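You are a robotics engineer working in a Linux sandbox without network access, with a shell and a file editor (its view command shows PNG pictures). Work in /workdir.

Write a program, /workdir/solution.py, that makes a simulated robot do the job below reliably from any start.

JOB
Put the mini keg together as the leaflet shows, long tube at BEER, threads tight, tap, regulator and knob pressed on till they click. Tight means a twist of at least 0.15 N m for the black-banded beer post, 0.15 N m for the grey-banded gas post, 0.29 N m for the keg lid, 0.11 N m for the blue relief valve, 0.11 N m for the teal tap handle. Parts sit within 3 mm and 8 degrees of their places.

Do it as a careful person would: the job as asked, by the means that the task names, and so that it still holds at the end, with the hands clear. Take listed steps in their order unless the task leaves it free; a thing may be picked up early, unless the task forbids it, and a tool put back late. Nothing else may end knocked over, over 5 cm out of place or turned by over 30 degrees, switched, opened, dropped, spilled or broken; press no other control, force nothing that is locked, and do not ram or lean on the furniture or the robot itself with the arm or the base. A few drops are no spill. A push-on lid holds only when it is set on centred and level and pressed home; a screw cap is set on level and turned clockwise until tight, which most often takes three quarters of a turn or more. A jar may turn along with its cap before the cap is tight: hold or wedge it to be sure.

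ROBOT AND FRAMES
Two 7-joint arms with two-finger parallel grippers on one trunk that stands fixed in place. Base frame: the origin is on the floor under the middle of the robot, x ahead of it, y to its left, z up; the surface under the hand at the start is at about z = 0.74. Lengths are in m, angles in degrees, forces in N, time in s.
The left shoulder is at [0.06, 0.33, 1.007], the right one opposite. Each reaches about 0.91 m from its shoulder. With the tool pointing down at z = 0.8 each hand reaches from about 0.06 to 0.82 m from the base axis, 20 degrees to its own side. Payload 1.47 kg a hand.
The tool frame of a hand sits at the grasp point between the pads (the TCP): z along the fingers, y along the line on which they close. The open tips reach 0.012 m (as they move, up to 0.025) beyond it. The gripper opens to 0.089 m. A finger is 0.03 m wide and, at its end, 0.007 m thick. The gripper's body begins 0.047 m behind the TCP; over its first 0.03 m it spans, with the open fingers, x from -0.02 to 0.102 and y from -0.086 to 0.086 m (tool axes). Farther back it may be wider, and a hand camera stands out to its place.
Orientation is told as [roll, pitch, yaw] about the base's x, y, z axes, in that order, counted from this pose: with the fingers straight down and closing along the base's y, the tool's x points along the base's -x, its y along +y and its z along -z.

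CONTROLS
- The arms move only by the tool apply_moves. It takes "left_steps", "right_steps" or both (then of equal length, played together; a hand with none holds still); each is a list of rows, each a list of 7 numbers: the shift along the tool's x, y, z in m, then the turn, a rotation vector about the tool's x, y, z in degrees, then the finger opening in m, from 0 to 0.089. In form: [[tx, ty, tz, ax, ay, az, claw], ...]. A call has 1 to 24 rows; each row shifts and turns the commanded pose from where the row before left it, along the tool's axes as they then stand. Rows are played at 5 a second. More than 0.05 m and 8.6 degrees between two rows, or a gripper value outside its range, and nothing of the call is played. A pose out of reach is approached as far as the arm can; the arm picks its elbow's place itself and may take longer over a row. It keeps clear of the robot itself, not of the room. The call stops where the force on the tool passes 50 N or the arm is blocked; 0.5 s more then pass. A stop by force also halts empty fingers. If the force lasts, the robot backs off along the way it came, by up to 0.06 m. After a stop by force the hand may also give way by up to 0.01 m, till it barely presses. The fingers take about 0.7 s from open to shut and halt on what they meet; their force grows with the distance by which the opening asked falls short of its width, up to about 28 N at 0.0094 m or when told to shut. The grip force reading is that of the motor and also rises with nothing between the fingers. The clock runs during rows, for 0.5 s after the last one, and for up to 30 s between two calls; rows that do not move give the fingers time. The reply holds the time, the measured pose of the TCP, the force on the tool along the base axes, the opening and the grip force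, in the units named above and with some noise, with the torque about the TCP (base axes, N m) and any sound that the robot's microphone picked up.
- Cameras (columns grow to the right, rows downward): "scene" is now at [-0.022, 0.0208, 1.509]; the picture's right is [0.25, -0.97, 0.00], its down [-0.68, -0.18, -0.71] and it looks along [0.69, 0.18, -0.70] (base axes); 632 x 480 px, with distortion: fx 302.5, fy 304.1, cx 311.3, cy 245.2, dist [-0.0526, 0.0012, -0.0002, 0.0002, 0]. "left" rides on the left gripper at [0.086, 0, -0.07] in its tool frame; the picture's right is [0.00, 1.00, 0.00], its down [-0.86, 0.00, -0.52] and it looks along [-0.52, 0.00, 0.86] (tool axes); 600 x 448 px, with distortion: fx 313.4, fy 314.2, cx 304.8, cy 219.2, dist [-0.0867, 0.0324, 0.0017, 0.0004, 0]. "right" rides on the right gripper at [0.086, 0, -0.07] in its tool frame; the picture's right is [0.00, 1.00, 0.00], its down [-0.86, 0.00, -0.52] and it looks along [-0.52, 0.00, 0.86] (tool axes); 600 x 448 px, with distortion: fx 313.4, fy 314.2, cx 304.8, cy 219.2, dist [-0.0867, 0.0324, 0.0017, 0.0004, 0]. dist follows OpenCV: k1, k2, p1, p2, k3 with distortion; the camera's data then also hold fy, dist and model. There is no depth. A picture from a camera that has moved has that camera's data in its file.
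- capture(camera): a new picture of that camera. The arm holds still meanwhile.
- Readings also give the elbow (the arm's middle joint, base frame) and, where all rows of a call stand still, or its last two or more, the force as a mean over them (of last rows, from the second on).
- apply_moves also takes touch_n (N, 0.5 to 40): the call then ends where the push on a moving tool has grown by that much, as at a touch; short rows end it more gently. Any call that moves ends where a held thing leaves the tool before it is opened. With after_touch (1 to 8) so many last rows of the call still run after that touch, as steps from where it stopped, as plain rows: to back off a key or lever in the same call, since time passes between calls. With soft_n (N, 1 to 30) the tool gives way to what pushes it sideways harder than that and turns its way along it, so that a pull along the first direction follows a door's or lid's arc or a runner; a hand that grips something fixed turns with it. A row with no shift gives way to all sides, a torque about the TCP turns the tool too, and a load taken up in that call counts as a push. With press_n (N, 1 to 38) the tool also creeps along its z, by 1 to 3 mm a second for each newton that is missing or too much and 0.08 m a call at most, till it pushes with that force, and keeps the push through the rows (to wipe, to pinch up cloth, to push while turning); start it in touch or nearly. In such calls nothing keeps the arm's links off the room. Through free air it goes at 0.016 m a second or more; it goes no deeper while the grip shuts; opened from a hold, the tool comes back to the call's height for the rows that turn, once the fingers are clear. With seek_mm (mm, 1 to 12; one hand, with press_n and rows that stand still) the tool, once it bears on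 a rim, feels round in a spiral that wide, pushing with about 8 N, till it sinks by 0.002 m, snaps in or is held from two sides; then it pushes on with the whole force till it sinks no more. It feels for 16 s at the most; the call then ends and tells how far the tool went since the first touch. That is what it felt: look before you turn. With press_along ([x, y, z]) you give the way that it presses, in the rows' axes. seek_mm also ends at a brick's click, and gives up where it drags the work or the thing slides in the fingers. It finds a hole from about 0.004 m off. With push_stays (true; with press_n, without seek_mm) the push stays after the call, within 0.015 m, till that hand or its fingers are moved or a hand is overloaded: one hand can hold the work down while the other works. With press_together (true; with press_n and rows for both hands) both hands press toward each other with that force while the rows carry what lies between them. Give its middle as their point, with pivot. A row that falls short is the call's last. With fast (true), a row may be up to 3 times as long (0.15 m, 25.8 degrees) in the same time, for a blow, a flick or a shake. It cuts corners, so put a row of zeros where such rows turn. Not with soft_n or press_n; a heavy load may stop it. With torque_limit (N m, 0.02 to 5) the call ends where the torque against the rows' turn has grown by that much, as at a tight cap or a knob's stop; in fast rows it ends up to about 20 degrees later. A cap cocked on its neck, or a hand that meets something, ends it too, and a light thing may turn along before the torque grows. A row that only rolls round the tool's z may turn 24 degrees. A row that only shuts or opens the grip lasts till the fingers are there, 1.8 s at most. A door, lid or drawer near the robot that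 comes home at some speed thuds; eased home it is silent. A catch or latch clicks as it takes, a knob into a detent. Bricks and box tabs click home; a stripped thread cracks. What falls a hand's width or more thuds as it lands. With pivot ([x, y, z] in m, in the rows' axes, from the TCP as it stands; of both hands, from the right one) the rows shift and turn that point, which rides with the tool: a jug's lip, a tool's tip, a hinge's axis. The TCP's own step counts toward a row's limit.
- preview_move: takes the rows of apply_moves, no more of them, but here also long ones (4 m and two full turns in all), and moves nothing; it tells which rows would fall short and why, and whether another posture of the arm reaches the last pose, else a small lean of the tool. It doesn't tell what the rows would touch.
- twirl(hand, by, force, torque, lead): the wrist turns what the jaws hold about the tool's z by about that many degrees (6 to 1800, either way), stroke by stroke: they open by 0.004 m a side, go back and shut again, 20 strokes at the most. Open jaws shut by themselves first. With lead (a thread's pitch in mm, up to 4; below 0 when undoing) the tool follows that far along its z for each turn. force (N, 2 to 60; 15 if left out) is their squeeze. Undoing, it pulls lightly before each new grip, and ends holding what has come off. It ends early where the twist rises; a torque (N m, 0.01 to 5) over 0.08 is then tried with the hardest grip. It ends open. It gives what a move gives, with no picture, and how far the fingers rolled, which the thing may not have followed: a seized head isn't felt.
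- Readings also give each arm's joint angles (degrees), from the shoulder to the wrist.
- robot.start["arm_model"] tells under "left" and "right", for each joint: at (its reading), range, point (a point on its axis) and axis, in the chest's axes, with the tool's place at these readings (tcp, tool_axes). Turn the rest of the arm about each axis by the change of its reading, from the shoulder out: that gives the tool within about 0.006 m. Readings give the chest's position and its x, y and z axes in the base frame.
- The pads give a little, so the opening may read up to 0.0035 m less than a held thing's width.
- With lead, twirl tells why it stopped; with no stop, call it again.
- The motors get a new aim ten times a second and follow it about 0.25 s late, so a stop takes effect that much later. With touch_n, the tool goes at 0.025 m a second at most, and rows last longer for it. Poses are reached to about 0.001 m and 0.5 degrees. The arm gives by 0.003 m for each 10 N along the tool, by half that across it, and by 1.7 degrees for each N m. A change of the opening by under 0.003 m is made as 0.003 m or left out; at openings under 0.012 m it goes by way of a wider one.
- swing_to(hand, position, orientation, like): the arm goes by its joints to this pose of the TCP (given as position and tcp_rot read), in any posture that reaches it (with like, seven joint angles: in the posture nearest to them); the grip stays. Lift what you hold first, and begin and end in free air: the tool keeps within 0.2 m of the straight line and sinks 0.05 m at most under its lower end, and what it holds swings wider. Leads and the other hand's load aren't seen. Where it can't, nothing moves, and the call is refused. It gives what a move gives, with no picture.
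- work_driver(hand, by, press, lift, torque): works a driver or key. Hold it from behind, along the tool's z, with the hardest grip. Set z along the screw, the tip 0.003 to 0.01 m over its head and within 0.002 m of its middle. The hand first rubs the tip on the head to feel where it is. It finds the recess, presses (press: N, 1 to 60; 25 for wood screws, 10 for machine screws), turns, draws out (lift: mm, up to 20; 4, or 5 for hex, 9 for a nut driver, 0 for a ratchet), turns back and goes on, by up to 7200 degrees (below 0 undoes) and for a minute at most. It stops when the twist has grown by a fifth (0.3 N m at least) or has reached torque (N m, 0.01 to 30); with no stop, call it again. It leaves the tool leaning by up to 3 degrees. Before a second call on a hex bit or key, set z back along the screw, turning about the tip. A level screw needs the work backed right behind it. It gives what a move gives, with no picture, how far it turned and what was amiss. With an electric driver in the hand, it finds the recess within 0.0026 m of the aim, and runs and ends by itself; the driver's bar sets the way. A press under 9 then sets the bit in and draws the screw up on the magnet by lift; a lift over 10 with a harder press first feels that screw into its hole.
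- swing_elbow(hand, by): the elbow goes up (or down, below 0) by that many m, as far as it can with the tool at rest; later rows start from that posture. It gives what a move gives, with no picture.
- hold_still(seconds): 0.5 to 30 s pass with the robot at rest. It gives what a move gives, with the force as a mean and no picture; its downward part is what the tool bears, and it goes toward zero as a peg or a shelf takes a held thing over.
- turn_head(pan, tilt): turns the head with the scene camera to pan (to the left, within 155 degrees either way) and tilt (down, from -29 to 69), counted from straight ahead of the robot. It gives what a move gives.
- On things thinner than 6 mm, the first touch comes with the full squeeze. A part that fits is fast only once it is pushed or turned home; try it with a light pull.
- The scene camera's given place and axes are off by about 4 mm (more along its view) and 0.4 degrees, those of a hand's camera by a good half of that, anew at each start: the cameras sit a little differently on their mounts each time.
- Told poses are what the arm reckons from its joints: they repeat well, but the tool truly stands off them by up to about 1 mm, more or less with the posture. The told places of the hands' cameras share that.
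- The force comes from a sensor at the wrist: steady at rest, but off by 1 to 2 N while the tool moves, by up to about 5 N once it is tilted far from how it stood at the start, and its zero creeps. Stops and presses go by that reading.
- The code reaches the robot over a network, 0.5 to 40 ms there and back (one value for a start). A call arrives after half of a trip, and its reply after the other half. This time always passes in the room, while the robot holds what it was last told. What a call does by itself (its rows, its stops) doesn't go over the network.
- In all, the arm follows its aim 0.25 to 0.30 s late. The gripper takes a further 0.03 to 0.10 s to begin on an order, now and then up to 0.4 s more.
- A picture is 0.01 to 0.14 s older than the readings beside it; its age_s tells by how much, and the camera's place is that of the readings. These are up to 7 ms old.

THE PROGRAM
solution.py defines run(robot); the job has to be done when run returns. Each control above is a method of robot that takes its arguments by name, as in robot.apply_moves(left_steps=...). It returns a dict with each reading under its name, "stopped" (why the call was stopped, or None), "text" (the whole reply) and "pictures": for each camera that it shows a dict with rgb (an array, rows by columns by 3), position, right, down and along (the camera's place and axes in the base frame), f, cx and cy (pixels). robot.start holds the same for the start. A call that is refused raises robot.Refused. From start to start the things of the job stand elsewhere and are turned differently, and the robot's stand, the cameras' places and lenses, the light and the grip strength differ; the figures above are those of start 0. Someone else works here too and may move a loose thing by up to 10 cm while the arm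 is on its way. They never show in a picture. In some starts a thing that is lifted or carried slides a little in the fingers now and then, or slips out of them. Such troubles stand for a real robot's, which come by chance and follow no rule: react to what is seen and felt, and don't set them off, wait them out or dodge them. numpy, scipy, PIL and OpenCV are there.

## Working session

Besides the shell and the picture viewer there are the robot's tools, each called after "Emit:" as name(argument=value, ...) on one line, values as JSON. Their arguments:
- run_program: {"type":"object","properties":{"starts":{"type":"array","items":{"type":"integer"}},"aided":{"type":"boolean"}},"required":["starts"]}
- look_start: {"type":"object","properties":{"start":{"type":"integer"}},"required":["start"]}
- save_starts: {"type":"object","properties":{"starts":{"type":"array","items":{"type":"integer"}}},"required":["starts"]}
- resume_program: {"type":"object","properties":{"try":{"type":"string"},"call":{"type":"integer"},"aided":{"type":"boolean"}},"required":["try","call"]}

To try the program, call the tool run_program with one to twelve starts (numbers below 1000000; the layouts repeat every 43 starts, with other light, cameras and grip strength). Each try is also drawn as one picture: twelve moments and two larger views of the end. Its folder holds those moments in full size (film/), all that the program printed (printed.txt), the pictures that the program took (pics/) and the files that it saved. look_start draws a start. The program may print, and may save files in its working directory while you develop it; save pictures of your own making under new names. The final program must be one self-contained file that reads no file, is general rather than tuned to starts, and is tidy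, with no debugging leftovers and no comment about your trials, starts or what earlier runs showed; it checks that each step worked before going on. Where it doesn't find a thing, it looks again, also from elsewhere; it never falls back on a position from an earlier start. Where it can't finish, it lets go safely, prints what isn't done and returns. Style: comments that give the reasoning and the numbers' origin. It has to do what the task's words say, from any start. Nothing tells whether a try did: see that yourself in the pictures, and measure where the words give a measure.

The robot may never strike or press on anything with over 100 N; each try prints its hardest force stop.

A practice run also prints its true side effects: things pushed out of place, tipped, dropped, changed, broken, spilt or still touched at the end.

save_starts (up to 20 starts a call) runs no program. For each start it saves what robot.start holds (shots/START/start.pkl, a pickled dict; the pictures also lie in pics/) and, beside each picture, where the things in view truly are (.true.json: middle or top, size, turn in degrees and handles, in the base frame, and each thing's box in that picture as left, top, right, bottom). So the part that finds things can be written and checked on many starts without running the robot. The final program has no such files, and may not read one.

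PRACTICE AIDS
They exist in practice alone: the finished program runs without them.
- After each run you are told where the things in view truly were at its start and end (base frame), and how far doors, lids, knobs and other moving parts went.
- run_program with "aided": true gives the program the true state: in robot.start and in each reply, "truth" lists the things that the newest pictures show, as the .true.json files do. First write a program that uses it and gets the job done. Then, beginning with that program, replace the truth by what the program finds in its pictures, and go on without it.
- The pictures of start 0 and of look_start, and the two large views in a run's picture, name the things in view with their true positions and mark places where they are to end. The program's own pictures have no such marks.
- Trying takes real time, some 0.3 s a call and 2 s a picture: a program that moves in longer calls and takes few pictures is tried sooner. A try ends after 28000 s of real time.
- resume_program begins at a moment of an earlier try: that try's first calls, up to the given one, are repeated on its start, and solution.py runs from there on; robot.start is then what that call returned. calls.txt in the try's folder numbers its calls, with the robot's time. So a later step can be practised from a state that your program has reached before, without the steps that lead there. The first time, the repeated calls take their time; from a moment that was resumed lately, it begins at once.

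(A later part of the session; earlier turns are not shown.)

```bash
cd /workdir; cat src/a_head.py src/b1_shape.py src/b2_steps.py
```

```text
"""Assembles the mini keg in the leaflet's order with two arms and their hand cameras.

Every part is a turned solid. It is found by matching its outline and paint in pictures, taken with a
grip that is planned round the other things, looked at again over its place, set down by touch, and
then screwed tight or pressed home. Lengths are in m, angles in degrees. The sizes of the keg and its
parts were measured on the kit; those of the robot come from its description.
"""
from collections import namedtuple
from functools import lru_cache

import cv2
import numpy as np
from scipy.optimize import least_squares
from scipy.spatial.transform import Rotation

MM = 0.001
UP = np.array([0.0, 0.0, 1.0])
TABLE = 0.74


class Mishap(Exception):
    """A step did not go as planned; it is tried again after a new look."""


def wrap(angle):
    return (angle + 180.0) % 360.0 - 180.0


def unit(v):
    return v / np.maximum(np.linalg.norm(v, axis=-1, keepdims=True), 1e-12)


def level(azimuth):
    """Horizontal unit vector(s) at an azimuth."""
    a = np.radians(azimuth)
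    return np.stack([np.cos(a), np.sin(a), 0 * a], -1)


def bearing(v):
    return np.degrees(np.arctan2(v[..., 1], v[..., 0]))


def at_height(point, z):
    return np.array([point[0], point[1], z])


def apart(a, b):
    """Horizontal distance."""
    return np.linalg.norm(a[..., :2] - b[..., :2], axis=-1)


def mesh(*lines):
    return np.stack(np.meshgrid(*lines, indexing="ij"), -1).reshape(-1, len(lines))


def around(span, step):
    return np.arange(-round(span / step), round(span / step) + 1) * step


def square_grid(span, step):
    """Horizontal offsets."""
    return mesh(around(span, step), around(span, step), [0.0])


# ---------------------------------------------------------------------------------------------- shapes

PAINTS = ["steel", "dark", "grey", "white", "red", "blue", "teal", "yellow"]


class Shape:
    """A turned solid. Bands are (top, radius below, radius above, paint) in mm from the foot up;
    bores are the radii of the openings in its foot and its top."""

    def __init__(self, bands, bores=(0, 0), ring=False):
        lows = [0] + [band[0] for band in bands[:-1]]
        self.bands = [(z * MM, top * MM, r0 * MM, r1 * MM, paint) for z, (top, r0, r1, paint) in zip(lows, bands)]
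        self.bores = [r * MM for r in bores]
        self.ring = ring
        self.height = self.bands[-1][1]
        self.radius = max(max(band[2:4]) for band in self.bands)
        self.templates = {}

    def radius_at(self, z):
        heights = [h for band in self.bands for h in (band[0], band[1] - 1e-6)]
        return np.interp(z, heights, [r for band in self.bands for r in band[2:4]], left=0, right=0)

    def foot_height(self, lean):
        """How high its foot is over the surface that it rests on, leaning that far from upright."""
        sine, cosine = abs(np.sin(np.radians(lean))), np.cos(np.radians(lean))
        return max(max(r0 * sine - z0 * cosine, r1 * sine - z1 * cosine) for z0, z1, r0, r1, _ in self.bands)

    def skin(self, foot, axis):
        """Rings of points over the surface."""
        first = unit(np.cross(axis, level(90.0) if abs(axis[2]) > 0.5 else UP))
        ring = level(np.arange(0, 360, 30.0)) @ [first, np.cross(axis, first), axis]
        return foot + np.vstack([ring * max(r0, r1) + axis * z for z0, z1, r0, r1, _ in self.bands
                                 for z in np.linspace(z0, z1, 2 + int((z1 - z0) / 0.03))])

    def in_sight(self, points, eye):
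        """Marches from each point toward the eye and tells whether the solid is out of the way."""
        rays = points[:, None] + unit(eye - points)[:, None] * np.geomspace(0.7 * MM, 0.15, 24)[:, None]
        return (np.hypot(rays[..., 0], rays[..., 1]) > self.radius_at(rays[..., 2]) - 0.1 * MM).all(1)

    def outline(self, eye, spacing):
        """Points and tangents on the contours and rims seen from an eye in the shape's xz plane."""
        points, tangents = [], []

        def facing(z, r, slope, cosine):
            return eye[0] * cosine - r - slope * (eye[2] - z) > 0

        def rim(z, r, slopes=None):
            count = max(8, int(2 * np.pi * r / spacing))
            out = level((np.arange(count) + 0.5) * 360 / count)
            if slopes:  # a smooth joint shows only where the surface turns away there
                out = out[facing(z, r, slopes[0], out[:, 0]) != facing(z, r, slopes[1], out[:, 0])]
            points.append(out * r + UP * z)
            tangents.append(np.cross(UP, out) * 2 * np.pi * r / count)

        below = None
        for z0, z1, r0, r1, paint in self.bands:
            slope, count = (r1 - r0) / (z1 - z0), min(14, max(1, round((z1 - z0) / spacing)))
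            z = z0 + (np.arange(count) + 0.5) * (z1 - z0) / count
            cosine = (r0 + slope * (eye[2] - z0)) / max(eye[0], 1e-6)
            for side in (-1, 1) if abs(cosine) < 1 else ():
                out = level(side * np.degrees(np.arccos(cosine)))
                points.append(np.outer(r0 + slope * (z - z0), out) + np.outer(z, UP))
                tangents.append(np.tile((out * slope + UP) * (z1 - z0) / count, (count, 1)))
            step = below is not None and abs(below[0] - r0) > 0.4 * MM
            rim(z0, r0, (below[1], slope) if below and not step and below[2] == paint else None)
            if step:
                rim(z0, below[0])
            below = (r1, slope, paint)
        rim(self.height, below[0])
        for z, r in zip((0, self.height), self.bores):
            if r:
                rim(z, r)
        points, tangents = np.vstack(points), np.vstack(tangents)
        seen = self.in_sight(points, eye)
        return points[seen], tangents[seen]

    def patches(self, eye, count):
        """Points spread evenly over what the eye sees of the surface, with normals and paints."""
        rings = []  # height, radius, normal's radial and axial part, area, paint
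        inner = self.bores[0]
        rings += [] if self.ring or not inner else [(0, inner / 2, 0, -1, inner ** 2, "dark")]
        below = "dark"
        for z0, z1, r0, r1, paint in self.bands + [(self.height, self.height, self.bores[1], 0, None)]:
            for share in (0.3, 0.7):
                r = inner + share * (r0 - inner)
                rings.append((z0, r, 0, np.sign(inner - r0), r * abs(r0 - inner), paint if r0 > inner else below))
                if paint:
                    r = r0 + share * (r1 - r0)
                    rings.append((z0 + share * (z1 - z0), r, 1, (r0 - r1) / (z1 - z0), r * (z1 - z0), paint))
            inner, below = r1, paint
        if self.bores[1] and not self.ring:
            rings.append((self.height, self.bores[1] / 2, 0, 1, self.bores[1] ** 2, "dark"))
        out = level(np.arange(7.5, 360, 15.0))
        points = np.vstack([out * r + UP * z for z, r, *_ in rings])
        normals = np.vstack([(out * radial + UP * axial) * area for _, _, radial, axial, area, _ in rings])
        paints = np.repeat([PAINTS.index(ring[5] or "dark") for ring in rings], len(out))
        shown = np.maximum((normals * unit(eye - points)).sum(1), 0) * self.in_sight(points, eye)
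        picks = np.searchsorted(np.cumsum(shown), (np.arange(count) + 0.5) / count * shown.sum())
        return points[picks], unit(normals[picks]), paints[picks]

    def template(self, angle, distance, fine):
        """Outline and patches for an eye at this angle (degrees) off the axis and this distance from the middle."""
        key = (angle, distance, fine)
        if key not in self.templates:
            eye = UP * self.height / 2 + distance * np.array([np.sin(np.radians(angle)), 0, np.cos(np.radians(angle))])
            spacing = max(self.radius / 3, 3 * MM) / (2.5 if fine else 1)
            self.templates[key] = self.outline(eye, spacing) + self.patches(eye, 48 if fine else 20)
        return self.templates[key]


def tube_shape(length):
    return Shape([(length - 5, 3.8, 3.8, "steel"), (length, 7, 7, "steel")], (2.6, 2.6))


def post_shape(band):
    return Shape([(18, 12.9, 12.9, "steel"), (25, 10.8, 10.8, band), (37, 9.7, 9.7, "steel"), (40, 9.7, 8, "steel")],
                 (7, 3))


SHAPES = {
    "long tube": tube_shape(145),
    "short tube": tube_shape(39),
    "poppet": Shape([(8, 2.3, 2.3, "white"), (17, 6.4, 6.4, "steel"), (19, 6.2, 6.2, "white"), (25, 6.2, 3, "white")]),
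    "gas post": post_shape("grey"),
    "beer post": post_shape("dark"),
    "gasket": Shape([(6, 29, 29, "red")], (24, 24), ring=True),
    "lid": Shape([(18, 29, 29, "steel")], (23, 4.2)),
    "valve": Shape([(6, 3.5, 3.5, "yellow"), (18, 10.5, 10.5, "blue"), (21, 10.5, 8, "blue")]),
    "tap": Shape([(14, 15.8, 15.8, "dark"), (31, 13.5, 13.5, "dark"), (50.8, 10.5, 10.5, "steel"),
                  (52.5, 10.5, 8.7, "steel"), (64, 3.7, 3.7, "steel")], (10, 0)),
    "regulator": Shape([(14, 15.9, 15.9, "grey"), (31.4, 13.4, 13.4, "grey"), (50, 13.7, 13.7, "steel"),
                        (52.3, 13.7, 12.3, "steel"), (63.5, 4, 4, "yellow")], (10, 0)),
    "handle": Shape([(10, 10.5, 10.5, "teal"), (45, 10.5, 13, "teal"), (51.5, 13, 12.3, "teal"), (55, 12.3, 7.5, "teal")],
                    (4.5, 0)),
    "knob": Shape([(10, 14, 14, "yellow"), (15, 14, 12.5, "yellow")], (3.7, 0)),
}
PORT = Shape([(12, 8, 8, "steel")], (0, 4.3))
NECK = Shape([(16, 23, 23, "steel")], (0, 19.7))
BARREL = Shape([(168, 102, 102, "steel")], (0, 97))
FLANGE = Shape([(12, 8, 8, "steel"), (17, 7, 7, "steel")], (0, 2.6))  # a port with its tube in
# What sticks out sideways: its shape, how far from the axis it begins and at what height.
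NOSES = {"tap": (Shape([(36, 4.2, 4.2, "steel")]), 11 * MM, 42 * MM),
         "regulator": (Shape([(11, 11, 11, "steel")]), 14 * MM, 41 * MM)}


# ---------------------------------------------------------------------------------------------- the job

DECK = 0.9  # the keg's top plate
STAND = 0.768  # top of the block that holds the long tube and the poppets
# Places across the keg, to the left of its neck as seen from the front, where the labels are.
BEER, MIDDLE, GAS = -0.068, 0.0, 0.068

# Heights of a part's foot: where it meets what takes it, where it comes to rest when set on, and where it ends.
# A thread has its pitch and the twist that the job asks for.
Step = namedtuple("Step", "kind site entry rest home fixing pitch twist", defaults=(None, 0, 0))
STEPS = [
    Step("long tube", BEER, 0.912, 0.772, 0.772),
    Step("short tube", GAS, 0.912, 0.878, 0.878),
    Step("poppet", BEER, 0.917, 0.909, 0.909),
    Step("poppet", GAS, 0.917, 0.909, 0.909),
    Step("gas post", GAS, 0.934, 0.9045, 0.900, "screw", 1.5 * MM, 0.15),
    Step("beer post", BEER, 0.934, 0.9045, 0.900, "screw", 1.5 * MM, 0.15),
    Step("gasket", MIDDLE, 0.916, 0.915, 0.900),
    Step("lid", MIDDLE, 0.916, 0.913, 0.906, "screw", 3 * MM, 0.29),
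    Step("valve", MIDDLE, 0.924, 0.922, 0.918, "screw", 1.1 * MM, 0.11),
    Step("tap", BEER, 0.940, 0.928, 0.927, "snap"),
    Step("regulator", GAS, 0.940, 0.928, 0.927, "snap"),
    Step("handle", BEER, 0.991, 0.9855, 0.979, "screw", 3 * MM, 0.11),
    Step("knob", GAS, 0.991, 0.980, 0.979, "snap"),
]

# How each part is taken, in mm: its width between the pads, and how high over its foot the fingers'
# lowest corner stays. That is as low as the place on the keg allows: the posts' fingers pass over the
# keg's rim, and the tubes hang by their flanges. The gasket is taken by its wall, so it stays round.
GRIPS = {"long tube": (14, 137), "short tube": (14, 31), "poppet": (12, 10), "gas post": (25, 10.5),
         "beer post": (25, 10.5), "gasket": (9.5, 1), "lid": (58, 5), "valve": (21, 7.5), "tap": (27, 18),
         "regulator": (28, 18), "handle": (26, 26), "knob": (28, 3)}
PINS = {"tap": (8, 53.5), "regulator": (7, 53.5)}
# A part that has fallen over: how far it then leans from upright, which follows from its outline, and its
# grip. The fingers have to clear the table as it lies and as it stands; the regulator is taken across its gauge.
LYING = {"long tube": (89, 14, 121), "short tube": (85, 14, 15), "poppet": (90, 12.5, -2), "gas post": (93, 25, 1.5),
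         "beer post": (93, 25, 1.5), "lid": (90, 58, 1.5), "valve": (92, 21, 1.5), "tap": (98, 31.6, 1),
         "regulator": (93.5, 38.7, 15), "handle": (87, 25, 12), "knob": (90, 28, 1.5)}
TOPPLERS = ("long tube", "short tube", "poppet")  # too slender to be stood up on the table
IN_STAND = {"long tube": 0.748, "poppet": 0.760}  # height of the foot
WALL = 24.2 * MM  # from the gasket's middle to the middle between two flat pads on its wall


def resting(kind, places, lean):
    """Feet, axes and noses of a part at rest. A place is the point of the surface under its middle and a heading;
    the part leans toward that heading, and its spout or gauge points to the left, down to the table if it lies."""
    shape, sine, cosine = SHAPES[kind], np.sin(np.radians(lean)), np.cos(np.radians(lean))
    ahead, left = level(places[..., 3]), level(places[..., 3] + 90)
    feet = places[..., :3] - ahead * sine * shape.height / 2 + UP * shape.foot_height(lean)
    return feet, ahead * sine + UP * cosine, unit(left - 0.14 * abs(sine) * UP) if kind in NOSES else None


class Piece:
    """A part and how it stands: its foot, its axis toward the top, and which way its spout or gauge points."""

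    def __init__(self, kind, foot, axis=UP, nose=None):
        self.kind, self.shape = kind, SHAPES[kind]
        self.foot, self.axis, self.nose = foot, axis, nose

    @classmethod
    def at(cls, kind, place, lean):
        return cls(kind, *resting(kind, place, lean))

    @property
    def middle(self):
        return self.foot + self.axis * self.shape.height / 2

    @property
    def upright(self):
        return self.axis[2] > 0.5

    @property
    def lying(self):
        return abs(self.axis[2]) <= 0.5

    @property
    def heading(self):
        return bearing(self.axis) if self.nose is None else bearing(self.nose) - 90

    @property
    def lean(self):
        return np.degrees(np.arctan2(self.axis @ level(self.heading), self.axis[2]))

    @property
    def place(self):
        return np.array([*self.middle[:2], self.foot[2] - self.shape.foot_height(self.lean), self.heading])

    def moved(self, turn, shift):
        return Piece(self.kind, turn @ self.foot + shift, turn @ self.axis, None if self.nose is None else turn @ self.nose)

    def solids(self):
        """The turned solids that it is made of, each as shape, foot and axis."""
        yield self.shape, self.foot, self.axis
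        if self.nose is not None:
            shape, out, height = NOSES[self.kind]
            yield shape, self.foot + self.axis * height + self.nose * out, self.nose

    def points(self):
        return np.vstack([shape.skin(foot, axis) for shape, foot, axis in self.solids()])

    def columns(self):
        """What it takes up, as columns from the table: the ends of a line, a radius round it, a top."""
        for shape, foot, axis in self.solids():
            top = foot + axis * shape.height
            yield [*foot[:2], *top[:2], shape.radius, max(foot[2], top[2]) + shape.radius * np.hypot(*axis[:2])]
```

```bash
cd /workdir; cat src/b3_hand.py src/c_view.py src/d_fit.py
```

```text
# ---------------------------------------------------------------------------------------------- the hand
# A pose is x, y, z of the TCP, the heading of the side that bears the camera, and the tilt of the
# fingers from straight down toward that heading. So the fingers always close along a level line.

CAMERA = np.array([0.086, 0.0, -0.07])
CAMERA_AXES = np.array([[0, 1, 0], [-0.856, 0, -0.517], [-0.517, 0, 0.856]]).T  # right, down, along
SHUT_TIP = np.array([0.015, 0.0, 0.0224])  # the middle of the shut fingers' front edge, as the camera sees it
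REACH = 0.638  # of the 0.648 that upper arm and forearm span
WRIST = 163  # how far the last joint may be planned to turn
TILTS = (-35.5, 65.5)  # beyond these the camera or the box on the back comes lower than the finger tips


def tool_axes(heading, tilt):
    ahead, angle = level(heading), np.radians(tilt)[..., None]
    x, z = np.cos(angle) * ahead + np.sin(angle) * UP, np.sin(angle) * ahead - np.cos(angle) * UP
    return np.stack([x, np.cross(z, x), z], -1)


def axes_of(poses):
    return tool_axes(poses[..., 3], poses[..., 4])


def shifted(poses, shift):
    return poses + np.append(shift, [0, 0])


def tip_depth(gap):
    """How far the finger tips reach beyond the TCP: they ride on 55 mm links, 12 mm beyond it when open."""
    return np.sqrt(0.055 ** 2 - (gap / 2 - 0.009) ** 2) - 0.030


def finger_boxes(gap):
    """The fingers as boxes (low corner, high corner) in the tool frame, measured from the pad's face and tip."""
    boxes = []
    for half, inner, outer, back, front in ((15, 0, 7, 10, 0), (15, 0, 11, 38, 10), (14, 1, 22, 48, 38),
                                            (14, 3, 36, 59, 48), (10, 3, 49, 85, 59)):
        box = np.array([[-half, inner, -back], [half, outer, -front]]) * MM + [0, gap / 2, tip_depth(gap)]
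        boxes += [box, np.sort(box * [1, -1, 1], axis=0)]
    return boxes


# The gripper's body in two steps, the box on its back, the camera and its bracket, the round wrist as a cross.
BODY_BOXES = np.array([[[-23, -53, -85], [23, 53, -46]], [[-30, -50, -180], [30, 50, -85]],
                       [[-55, -16, -118], [-30, 16, -80]], [[76, -14, -97], [110, 14, -64]],
                       [[40, -6, -120], [76, 6, -96]], [[-39, -16, -290], [39, 16, -130]],
                       [[-28, -30, -290], [28, 30, -180]]]) * MM


def corners(box):
    return mesh(*box.T)


@lru_cache(None)
def hand_points(gap):
    """Points over the hand's surface, closer together than a part is wide where it can meet one."""
    points = []
    for box in finger_boxes(gap) + list(BODY_BOXES):
        spacing = 0.016 if box[1, 2] > -0.07 else 0.028
        grid = mesh(*[np.linspace(low, high, 2 + int((high - low) / spacing)) for low, high in box.T])
        points.append(grid[((grid == box[0]) | (grid == box[1])).any(1)])
    return np.vstack(points)


def clearance(points, columns):
    """For each set of points, the least distance to the columns; below 0 inside one."""
    least = np.full(len(points), 0.1)
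    x, y, z = np.moveaxis(points.astype(np.float32), -1, 0)
    lowest = z.min(1)
    for x0, y0, x1, y1, radius, top in columns:
        near = np.flatnonzero(lowest < top + 0.04)
        dx, dy, run_x, run_y = x[near] - x0, y[near] - y0, x1 - x0, y1 - y0
        share = np.clip((dx * run_x + dy * run_y) / (run_x ** 2 + run_y ** 2 + 1e-9), 0, 1)
        beside, above = np.hypot(dx - share * run_x, dy - share * run_y) - radius, z[near] - top
        distance = np.hypot(beside.clip(0), above.clip(0)) + np.maximum(beside, above).clip(None, 0)
        least[near] = np.minimum(least[near], distance.min(1))
    return least


class Hold:
    """A part in the frame of a hand that takes it with this tilt. The part leans toward
    the hand's heading, and its spout or gauge is turned from that heading."""

    def __init__(self, kind, tilt, grip=None, turn=None, lean=0.0):
        shape, (self.width, self.lowest) = SHAPES[kind], np.multiply(grip or GRIPS[kind], MM)
        # Open, the pads leave 7 mm to each side. From the rise on, the tips are over the part and its foot shows.
        self.opening = self.width + 0.014
        self.rise = max(0.035, shape.height - self.lowest + 0.015)
        up, back = tool_axes(0.0, tilt).T @ UP, tool_axes(0.0, tilt + lean).T
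        axis, nose = back @ UP, None if turn is None else back @ level(turn)
        if abs(axis @ up) > 0.5:
            # A tilted pad takes the part near its lower corner, 4 mm from its edge at the least.
            aside = -np.clip(0.024 * np.tan(np.radians(tilt)), -0.011, 0.011)
            height = self.lowest + (0.015 - abs(aside)) * abs(up[0]) - shape.foot_height(lean)
            foot = np.array([aside, WALL if self.width < 0.02 and shape.ring else 0, tip_depth(self.width)]) - up * height
        else:
            tips = mesh([-0.015, 0.015], [0], [tip_depth(self.width)])
            offset = (shape.radius_at(self.lowest + 0.02) - self.width / 2) * nose[1] if kind == "regulator" else 0
            foot = np.linalg.solve([axis, up, [0, 1, 0]], [(tips @ axis).min() - self.lowest,
                                                           (tips @ up).min() - shape.radius / 6 + shape.foot_height(lean), offset])
        self.piece = Piece(kind, foot, axis, nose)

    @property
    def tilt(self):
        """The hand's tilt at which the part is upright."""
        return np.degrees(np.arctan2(self.piece.axis[0], -self.piece.axis[2]))

    def heading(self, nose):
        """The hand's heading at which the upright part's nose points that way."""
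        return bearing(nose) - bearing(tool_axes(0.0, self.tilt) @ self.piece.nose)

    def poses(self, feet, headings, leans=0.0):
        """The hand's poses that put the part on these feet."""
        tilts = wrap(np.full(len(headings), self.tilt) - leans)
        return np.column_stack([feet - tool_axes(headings, tilts) @ self.piece.foot, headings, tilts])

    def choices(self, piece):
        """All poses of the hand in which the held part is where that one is."""
        if piece.lying:
            return self.poses(piece.foot, piece.heading + np.array([0, 180.0]), piece.lean * np.array([1, -1]))
        headings = np.arange(0, 360, 7.5) if self.piece.nose is None else np.array([self.heading(piece.nose)])
        return self.poses(piece.foot, headings, piece.lean)


# ---------------------------------------------------------------------------------------------- pictures

class View:
    """One picture, freed of its distortion, with maps of edge direction and of paint."""

    def __init__(self, picture, mount=np.zeros(6), hand=None):
        self.hand = hand  # position and axes of the tool that bears the camera
        self.focal = np.array([picture["f"], picture.get("fy", picture["f"])])
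        self.centre = np.array([picture["cx"], picture["cy"]])
        # A hand camera's told place is up to 3 mm at odds with the told TCP, by which the arm is steered.
        position, axes = (hand[0] + hand[1] @ CAMERA, hand[1] @ CAMERA_AXES) if hand else (
            np.array(picture["position"], float), np.column_stack([picture["right"], picture["down"], picture["along"]]))
        left, _, right = np.linalg.svd(axes)
        self.told = position, left @ right
        self.remount(mount)
        lens = np.array([[self.focal[0], 0, self.centre[0]], [0, self.focal[1], self.centre[1]], [0, 0, 1]])
        size = picture["rgb"].shape[1::-1]
        maps = cv2.initUndistortRectifyMap(lens, np.array(picture.get("dist", np.zeros(5))), None, lens, size, cv2.CV_32F)
        self.rgb = cv2.remap(picture["rgb"], *maps, cv2.INTER_CUBIC, borderMode=cv2.BORDER_REPLICATE).astype(np.float32)
        self.open = np.ones(self.rgb.shape[:2], np.float32)
        self.edges = {False: self.edge_map(1.0), True: self.edge_map(0.0)}
        self.paints = self.paint_maps()

    def remount(self, mount):
        """Applies the mount's error: a shift and a turn in the camera's own axes."""
        position, axes = self.told
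        self.position = position + axes @ mount[:3]
        self.axes = axes @ Rotation.from_rotvec(mount[3:]).as_matrix()

    def edge_map(self, blur):
        """Edge direction as a doubled-angle vector whose length saturates with the relative contrast."""
        smooth = cv2.GaussianBlur(self.rgb, (0, 0), 0.7)
        local = cv2.GaussianBlur(self.rgb.mean(2), (0, 0), 3)[..., None] + 12
        gx, gy = (cv2.Scharr(smooth, cv2.CV_32F, *d, scale=1 / 32) / local for d in ((1, 0), (0, 1)))
        tensor = np.dstack([(gx * gx - gy * gy).sum(2), 2 * (gx * gy).sum(2), (gx * gx + gy * gy).sum(2)])
        if blur:
            tensor = cv2.GaussianBlur(tensor, (0, 0), blur)
        power = tensor[..., 2:] + 1e-9
        return tensor[..., :2] / (np.sqrt(power) * (np.sqrt(power) + 0.12) if not blur else power + 0.08 ** 2)

    def paint_maps(self):
        """How much each pixel looks like each of PAINTS. In log colour ratios the wood lies at
        red/green 0.25 and blue/green -0.6, bare metal near 0 and 0; light is relative to the surroundings."""
        logs = np.log(cv2.GaussianBlur(self.rgb, (0, 0), 0.7).clip(0) + 4)
        red, blue = logs[..., 0] - logs[..., 1], logs[..., 2] - logs[..., 1]
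        light = logs.max(2)
        around = cv2.medianBlur(cv2.resize(light * 45, None, fx=0.25, fy=0.25).astype(np.uint8), 25)
        self.light = light = light - cv2.resize(around, light.shape[::-1]) / np.float32(45)

        def ramp(value, low, high):
            return np.clip((value - low) / (high - low), 0, 1)

        plain = ramp(blue, -0.42, -0.2) * ramp(blue, 0.45, 0.25) * ramp(abs(red), 0.3, 0.18)
        return np.stack([plain * ramp(light, -1.8, -1.3), ramp(light, -0.45, -1.0),
                         np.maximum(plain, ramp(light, -0.2, -0.6) * ramp(red, 0.4, 0.3)), plain * ramp(light, -0.2, 0.15),
                         ramp(red, 0.6, 0.8), ramp(blue, 0.2, 0.45) * ramp(red, -0.1, -0.35),
                         ramp(red, -0.25, -0.55) * ramp(abs(blue), 0.45, 0.25),
                         ramp(blue, -1.0, -1.5) * ramp(light, -0.25, 0.05) * ramp(red, 0.45, 0.33)])

    def hide(self, points):
        """Leaves the outline of these points out of all matching."""
        cv2.fillConvexPoly(self.open, cv2.convexHull(self.project(points).clip(-5e3, 5e3).astype(np.int32)), 0)

    def project(self, points):
        local = (points - self.position) @ self.axes
        return local[..., :2] / np.maximum(local[..., 2:], 1e-3) * self.focal + self.centre

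    def ray(self, pixels):
        flat = (pixels - self.centre) / self.focal
        return np.concatenate([flat, np.ones_like(flat[..., :1])], -1) @ self.axes.T

    @staticmethod
    def sample(image, pixels):
        return cv2.remap(image, pixels.astype(np.float32), None, cv2.INTER_LINEAR)

    def frames(self, shape, feet, axes, fine):
        """Groups poses by the angle under which they are seen; yields their indices, frames and template."""
        sight = self.position - feet - axes * shape.height / 2
        distance = np.linalg.norm(sight, axis=1)
        along = (sight * axes).sum(1)
        toward = unit(sight - axes * along[:, None] + 1e-9)
        frames = np.stack([toward, np.cross(axes, toward), axes], 1)
        angle = np.degrees(np.arccos(np.clip(along / distance, -1, 1)))
        # A fine search is local, so one template serves it and the score has no jumps.
        angle = np.full(len(feet), np.round(np.median(angle) / 2) * 2) if fine else np.round(angle / 8) * 8
        reach = round(float(np.median(distance)), 2) if fine else 0.3
        for value in np.unique(angle):
            group = np.flatnonzero(angle == value)
            for chunk in np.array_split(group, len(group) // 4000 + 1):
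                yield chunk, frames[chunk], shape.template(value, reach, fine)

    def follows(self, points, tangents, fine, hidden_too=False):
        """For each set of points on lines: how well the picture's edges follow them (-1 to 1), and the share in view."""
        pixels = self.project(points)
        run = self.project(points + tangents) - pixels
        length = np.linalg.norm(run, axis=-1) + 1e-6
        shown = length if hidden_too else self.sample(self.open, pixels) * length
        edge = self.sample(self.edges[fine], pixels)
        agree = edge[..., 0] * (run[..., 1] ** 2 - run[..., 0] ** 2) - 2 * edge[..., 1] * run[..., 0] * run[..., 1]
        return (agree / length ** 2 * shown).sum(1) / (shown.sum(1) + 1e-6), shown.sum(1) / length.sum(1)

    def match(self, shape, feet, axes, fine=False):
        """The same for the outline of a shape in each of many poses."""
        fit, seen = np.zeros(len(feet)), np.zeros(len(feet))
        for index, frames, (points, tangents, *_) in self.frames(shape, feet, np.broadcast_to(axes, feet.shape), fine):
            fit[index], seen[index] = self.follows(feet[index, None] + points @ frames, tangents @ frames, fine)
        return fit, seen

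    def colour(self, shape, feet, axes):
        """For each pose, the share of the surface that has the right paint. Polished steel mirrors
        the wood from its sides, so it counts only where it faces up."""
        share = np.zeros(len(feet))
        height, width = self.open.shape
        for index, frames, (_, _, points, normals, paints) in self.frames(shape, feet, np.broadcast_to(axes, feet.shape), False):
            pixels = np.round(self.project(feet[index, None] + points @ frames)).astype(int)
            column, row = pixels[..., 0].clip(0, width - 1), pixels[..., 1].clip(0, height - 1)
            weight = np.where((paints == 0) & (frames[:, :, 2] @ normals.T < 0.7), 0, self.open[row, column])
            weight *= (column == pixels[..., 0]) & (row == pixels[..., 1])
            share[index] = (self.paints[paints, row, column] * weight).sum(1) / (weight.sum(1) + 0.3)
        return share


# ---------------------------------------------------------------------------------------------- finding things

def search(score, start, stages):
    """Grid searches, each round the best of the one before. A stage tells whether it uses the fine
    edges, then a span and a step for each parameter. Returns the best parameters and their score."""
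    for fine, *ranges in stages:
        grid = start + mesh(*[around(*pair) for pair in ranges])
        values = score(grid, fine)
        start = grid[values.argmax()]
    return start, values.max()


def flat_stages(span, *still):
    """Stages for a search in x and y down to 0.1 mm; a pixel is about 0.5 mm at close range."""
    return [(fine, (reach, step), (reach, step), *still)
            for fine, reach, step in ((False, span, 0.7 * MM), (True, 1.2 * MM, 0.3 * MM), (True, 0.3 * MM, 0.1 * MM))]


def locate(view, shape, foot, span, axis=UP):
    """The shape's place near that foot, at the same height, and how well it fits there."""
    def score(feet, fine):
        fit, seen = view.match(shape, feet, axis, fine)
        return fit * np.minimum(seen / 0.6, 1)
    return search(score, foot, flat_stages(span, (0, 1)))


def finger_tip(views):
    """The pixel at which the tip of the shut fingers shows, the same in all pictures of one hand."""
    points = SHUT_TIP + np.vstack([mesh([0], [-6.2, 6.2], np.arange(-13, 0, 2)), mesh([0], [-5.5, -4, -2.5, 2.5, 4, 5.5], [0])]) * MM
    tangents = np.array([[0, 0, 2]] * 14 + [[0, 2, 0]] * 6) * MM

    def score(shifts, fine):
        return sum(view.follows(view.hand[0] + (points + shifts[:, None]) @ view.hand[1].T, tangents @ view.hand[1].T, fine, True)[0]
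                   for view in views)
    shift, _ = search(score, np.zeros(3), [(False, (0, 1), (0.007, 0.3 * MM), (0.011, 0.5 * MM)),
                                           (True, (0, 1), (0.5 * MM, 0.05 * MM), (MM, 0.1 * MM))])
    return views[0].project(views[0].hand[0] + views[0].hand[1] @ (SHUT_TIP + shift))


class Keg:
    """Where the keg stands (x, y and the way its back faces) and what is on it so far."""

    def __init__(self):
        self.place = np.zeros(3)
        self.tops = {BEER: (PORT, DECK), MIDDLE: (NECK, DECK), GAS: (PORT, DECK)}  # shape and its foot's height

    def site(self, site, z, places=None):
        places = self.place if places is None else places
        return places * [1, 1, 0] + site * level(places[..., 2] + 90) + z * UP

    def columns(self):
        middle, back, left = self.site(MIDDLE, 0), level(self.place[2]), level(self.place[2] + 90)
        yield [*middle[:2], *middle[:2], 0.102, DECK]
        rim = middle + 0.0995 * level(np.arange(0, 361, 20.0))
        yield from ([*a[:2], *b[:2], 0.003, 0.908] for a, b in zip(rim, rim[1:]))
        yield [*(middle + 0.09 * back + 0.045 * left)[:2], *(middle + 0.09 * back - 0.045 * left)[:2], 0.014, 0.947]
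        for site, (shape, z) in self.tops.items():
            yield [*self.site(site, 0)[:2], *self.site(site, 0)[:2], shape.radius, z + shape.height]

    def hides(self, eye, points):
        """Whether the lines of sight to these points run through the barrel."""
        middle, sight = self.site(MIDDLE, 0), eye - points
        below_top = np.clip((DECK - points[:, 2]) / sight[:, 2], 0, 1)
        nearest = ((middle - points) * sight)[:, :2].sum(1) / ((sight[:, :2] ** 2).sum(1) + 1e-9)
        return (apart(points + sight * np.clip(nearest, 0, below_top)[:, None], middle) < 0.102) & (below_top > 0)

    def add(self, step):
        if step.kind != "gasket":
            self.tops[step.site] = (FLANGE, DECK) if "tube" in step.kind else (SHAPES[step.kind], step.home)

    def score(self, views, places, fine, features):
        total, weight = 0.0, 0.5
        for view in views:
            for site, (shape, z) in features:
                fit, seen = view.match(shape, self.site(site, z, places), UP, fine)
                total, weight = total + fit * seen, weight + seen
        return total / weight

    def spot(self, view):
        """Finds the barrel anywhere on the table in front of the robot, in the head's picture."""
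        def score(feet, fine):
            fit, seen = view.match(BARREL, feet, UP, fine)
            return fit * seen
        foot, fit = search(score, np.array([0.6, 0, TABLE]),
                           [(False, (0.27, 0.003), (0.4, 0.003), (0, 1)), (True, (0.003, MM), (0.003, MM), (0, 1))])
        self.place[:2] = foot[:2]
        return fit

    def fit(self, views, span, turn, features=None):
        """The place that suits what is on top of the keg best, within that span and turn, and its score."""
        return search(lambda places, fine: self.score(views, places, fine, features or self.tops.items()), self.place,
                      [(False, (span, 1.5 * MM), (span, 1.5 * MM), (turn, 1.5)),
                       (True, (1.2 * MM, 0.4 * MM), (1.2 * MM, 0.4 * MM), (min(turn, 1), 0.5))])

    def follow(self, view, changed):
        """Finds the keg again after it may have slid or turned: by its rim, then by what is on it at the
        sites that have not changed. Tells whether it was seen."""
        start, rim = self.place, [(MIDDLE, (BARREL, TABLE))]
        self.place, _ = self.fit([view], 0.045, 0, rim)
        self.place, fit = self.fit([view], 0.003, 30, rim + [top for top in self.tops.items() if top[0] != changed])
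        if fit < 0.2:
            self.place = start
        return fit >= 0.2

    def calibrate(self, views, tip):
        """Fits the keg's place together with the error of the camera's mount, which views from three
        sides and the pixel of the shut fingers' tip tell apart. The mount is off by some 3 mm and
        0.005 rad; the finger tip is good to half a pixel, the keg, through the arm's own errors, to one."""
        unknowns = np.append(np.zeros(6), self.place)
        for span in (0.009, 0.002):
            sightings = []
            for view in views:
                for site, (shape, z) in self.tops.items():
                    foot, fit = locate(view, shape, self.site(site, z), span)
                    if fit > 0.25:
                        sightings.append((view, site, z + shape.height, view.project(foot + UP * shape.height)))

            def misfit(x):
                for view in views:
                    view.remount(x[:6])
                pixels = [view.project(self.site(site, z, x[6:])) - pixel for view, site, z, pixel in sightings]
                fingers = views[0].project(views[0].hand[0] + views[0].hand[1] @ SHUT_TIP) - tip
                return np.concatenate([np.ravel(pixels), fingers / 0.5, x[:3] / 0.003, x[3:6] / 0.005])

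            if len(sightings) < 6:
                raise Mishap("the keg's openings were not seen")
            unknowns = least_squares(misfit, unknowns, x_scale=[MM] * 8 + [0.1], loss="soft_l1", f_scale=2).x
            misfit(unknowns)
            self.place = unknowns[6:]
        return unknowns[:6]


class Leaflet:
    """The leaflet, 0.42 wide, leans back by 30 degrees on a riser 0.1 high; parts can stand close to it.
    Its place is the middle of the riser's front edge and the way its back faces."""
    LINES = np.array([[[0, -0.22, 0.828], [0, 0.22, 0.828]], [[0.007, -0.21, 0.84], [0.007, 0.21, 0.84]],
                      [[0.007, -0.21, 0.84], [0.16, -0.21, 1.105]], [[0.007, 0.21, 0.84], [0.16, 0.21, 1.105]],
                      [[0.16, -0.21, 1.105], [0.16, 0.21, 1.105]]])

    def __init__(self):
        self.place = np.array([2.0, 0, 0])

    def fit(self, views, start, span, turn):
        run = (self.LINES[:, 1] - self.LINES[:, 0]) / 20
        points = (self.LINES[:, :1] + run[:, None] * np.arange(0.5, 20)[:, None]).reshape(-1, 3)

        def score(places, fine):
            frames = np.stack([level(places[:, 2]), level(places[:, 2] + 90), 0 * places + UP], 1)
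            world, tangents = (places * [1, 1, 0])[:, None] + points @ frames, np.repeat(run, 20, 0) @ frames
            fits = np.array([view.follows(world, tangents, fine) for view in views])
            return fits.prod(1).sum(0) / (fits[:, 1].sum(0) + 0.3)
        self.place, fit = search(score, start, [(False, (span, span / 16), (span, span / 16), (turn, turn / 8)),
                                                (True, (span / 16, span / 64), (span / 16, span / 64), (1, 0.5))])
        return fit

    def clearance(self, points):
        offset = points - self.place * [1, 1, 0]
        back, aside, z = offset @ level(self.place[2]), offset @ level(self.place[2] + 90), points[..., 2]
        face = np.maximum(np.maximum(-back, z - 1.105), (z - 0.84) * 0.5 - back * 0.866)
        return np.maximum(face, abs(aside) - 0.22).min(1)


def likeness(views, keg, kind, feet, axes=UP, noses=None, fine=False):
    """How much the pictures look as if that part stood there: edge fit times paint, averaged over the
    views that show the place. About 0.5 for the right part, under 0.25 for bare wood."""
    shape, total, weight = SHAPES[kind], 0.0, 0.3
    for view in views:
        fit, seen = view.match(shape, feet, axes, fine)
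        if noses is not None:
            nose, out, height = NOSES[kind]
            more, shown = view.match(nose, feet + axes * height + noses * out, noses, fine)
            fit = (fit + 0.5 * more * shown) / 1.5
        share = (seen > 0.6) * seen * ~keg.hides(view.position, feet + axes * shape.height * 0.8)
        total, weight = total + share * fit * view.colour(shape, feet, axes), weight + share
    return total / weight


def standing(views, keg, kind, spots, count):
    """The likeliest places among the spots for an upright part, each with its score."""
    shape, paint = SHAPES[kind], np.zeros(len(spots))
    for view in views:
        near = np.flatnonzero((abs(view.project(spots) - view.centre) < view.centre + 20).all(1))
        if len(near):
            paint[near] = np.maximum(paint[near], view.colour(shape, spots[near], UP))
    spots = (spots[paint > 0.25][:, None] + mesh([-MM, MM], [-MM, MM], [0])).reshape(-1, 3)
    scores, found = likeness(views, keg, kind, spots) if len(spots) else np.zeros(1), []
    while len(found) < count and scores.max() > 0.05:
        foot = spots[scores.argmax()]
        scores[apart(spots, foot) < 0.015] = 0
        found.append(refit(views, keg, Piece(kind, foot), 0.002))
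    return found


def in_hand(view, hold):
    """The held part as the picture shows it, in the tool frame. The pads keep it in their middle, but it can
    slide down and tip a little between them, and the long tube, which hangs by its thin flange, can lean either way."""
    (position, axes), held = view.hand, hold.piece
    along, height = unit(np.cross(held.axis, [0, 1, 0])), hold.lowest + 0.005
    hangs = held.kind == "long tube"

    def posed(x):
        axis = Rotation.from_rotvec(np.outer(x[:, 2], [0, 1, 0]) + np.outer(x[:, 3], along), degrees=True).apply(held.axis)
        return held.foot + np.outer(x[:, 0], along) + np.outer(height - x[:, 1], held.axis) - axis * height, axis

    def score(x, fine):
        feet, axis = posed(x)
        feet = position + feet @ axes.T
        fit, seen = view.match(held.shape, feet, axis @ axes.T, fine)
        if hangs:  # a tube's end is little of its outline, but it alone tells the lean toward the camera
            out = level(np.linspace(-60, 60, 7)) @ [unit(along * along[0]), [0, 1, 0], [0, 0, 0]] @ axes.T
            fit += 0.3 * view.follows(feet[:, None] + 3.8 * MM * out, np.cross(axes @ held.axis, out) * MM, fine)[0]
        return fit * np.minimum(seen / 0.6, 1) - 0.02 * ((x[:, :3] / [0.002, 0.003, 3]) ** 2).sum(1)
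    coarse = [(0, 1), (7, 0.4), (7, 0.4)] if hangs else [(0.007, MM), (6, 1.5), (0, 1)]
    best, fit = search(score, np.zeros(4), [(False, (0.003, 0.5 * MM), *coarse),
                                            (True, (0.5 * MM, 0.125 * MM), *[(min(span, step), step / 3) for span, step in coarse])])
    feet, axis = posed(best[None])
    return Piece(held.kind, feet[0], axis[0], held.nose) if fit > 0.2 else held


def refit(views, keg, piece, span, turn=180):
    """Fits a part's place within that span and turn. Returns its score and the part."""
    def score(places, fine, nosed=True):
        feet, axes, noses = resting(piece.kind, places, piece.lean)
        return likeness(views, keg, piece.kind, feet, axes, noses if nosed else None)

    def stage(reach, step, *heading):
        return False, (reach, step), (reach, step), (0, 1), heading
    if piece.lying:
        place, fit = search(score, piece.place, [stage(span, MM, min(turn, 15), 3), stage(MM, 0.5 * MM, 2, 1)])
    else:
        place, fit = search(lambda places, fine: score(places, fine, False), piece.place, [stage(span, 0.7 * MM, 0, 1)])
        if piece.nose is not None:
            place, fit = search(score, place, [stage(MM, MM, turn, 4)])
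    return fit, Piece.at(piece.kind, place, piece.lean)
```

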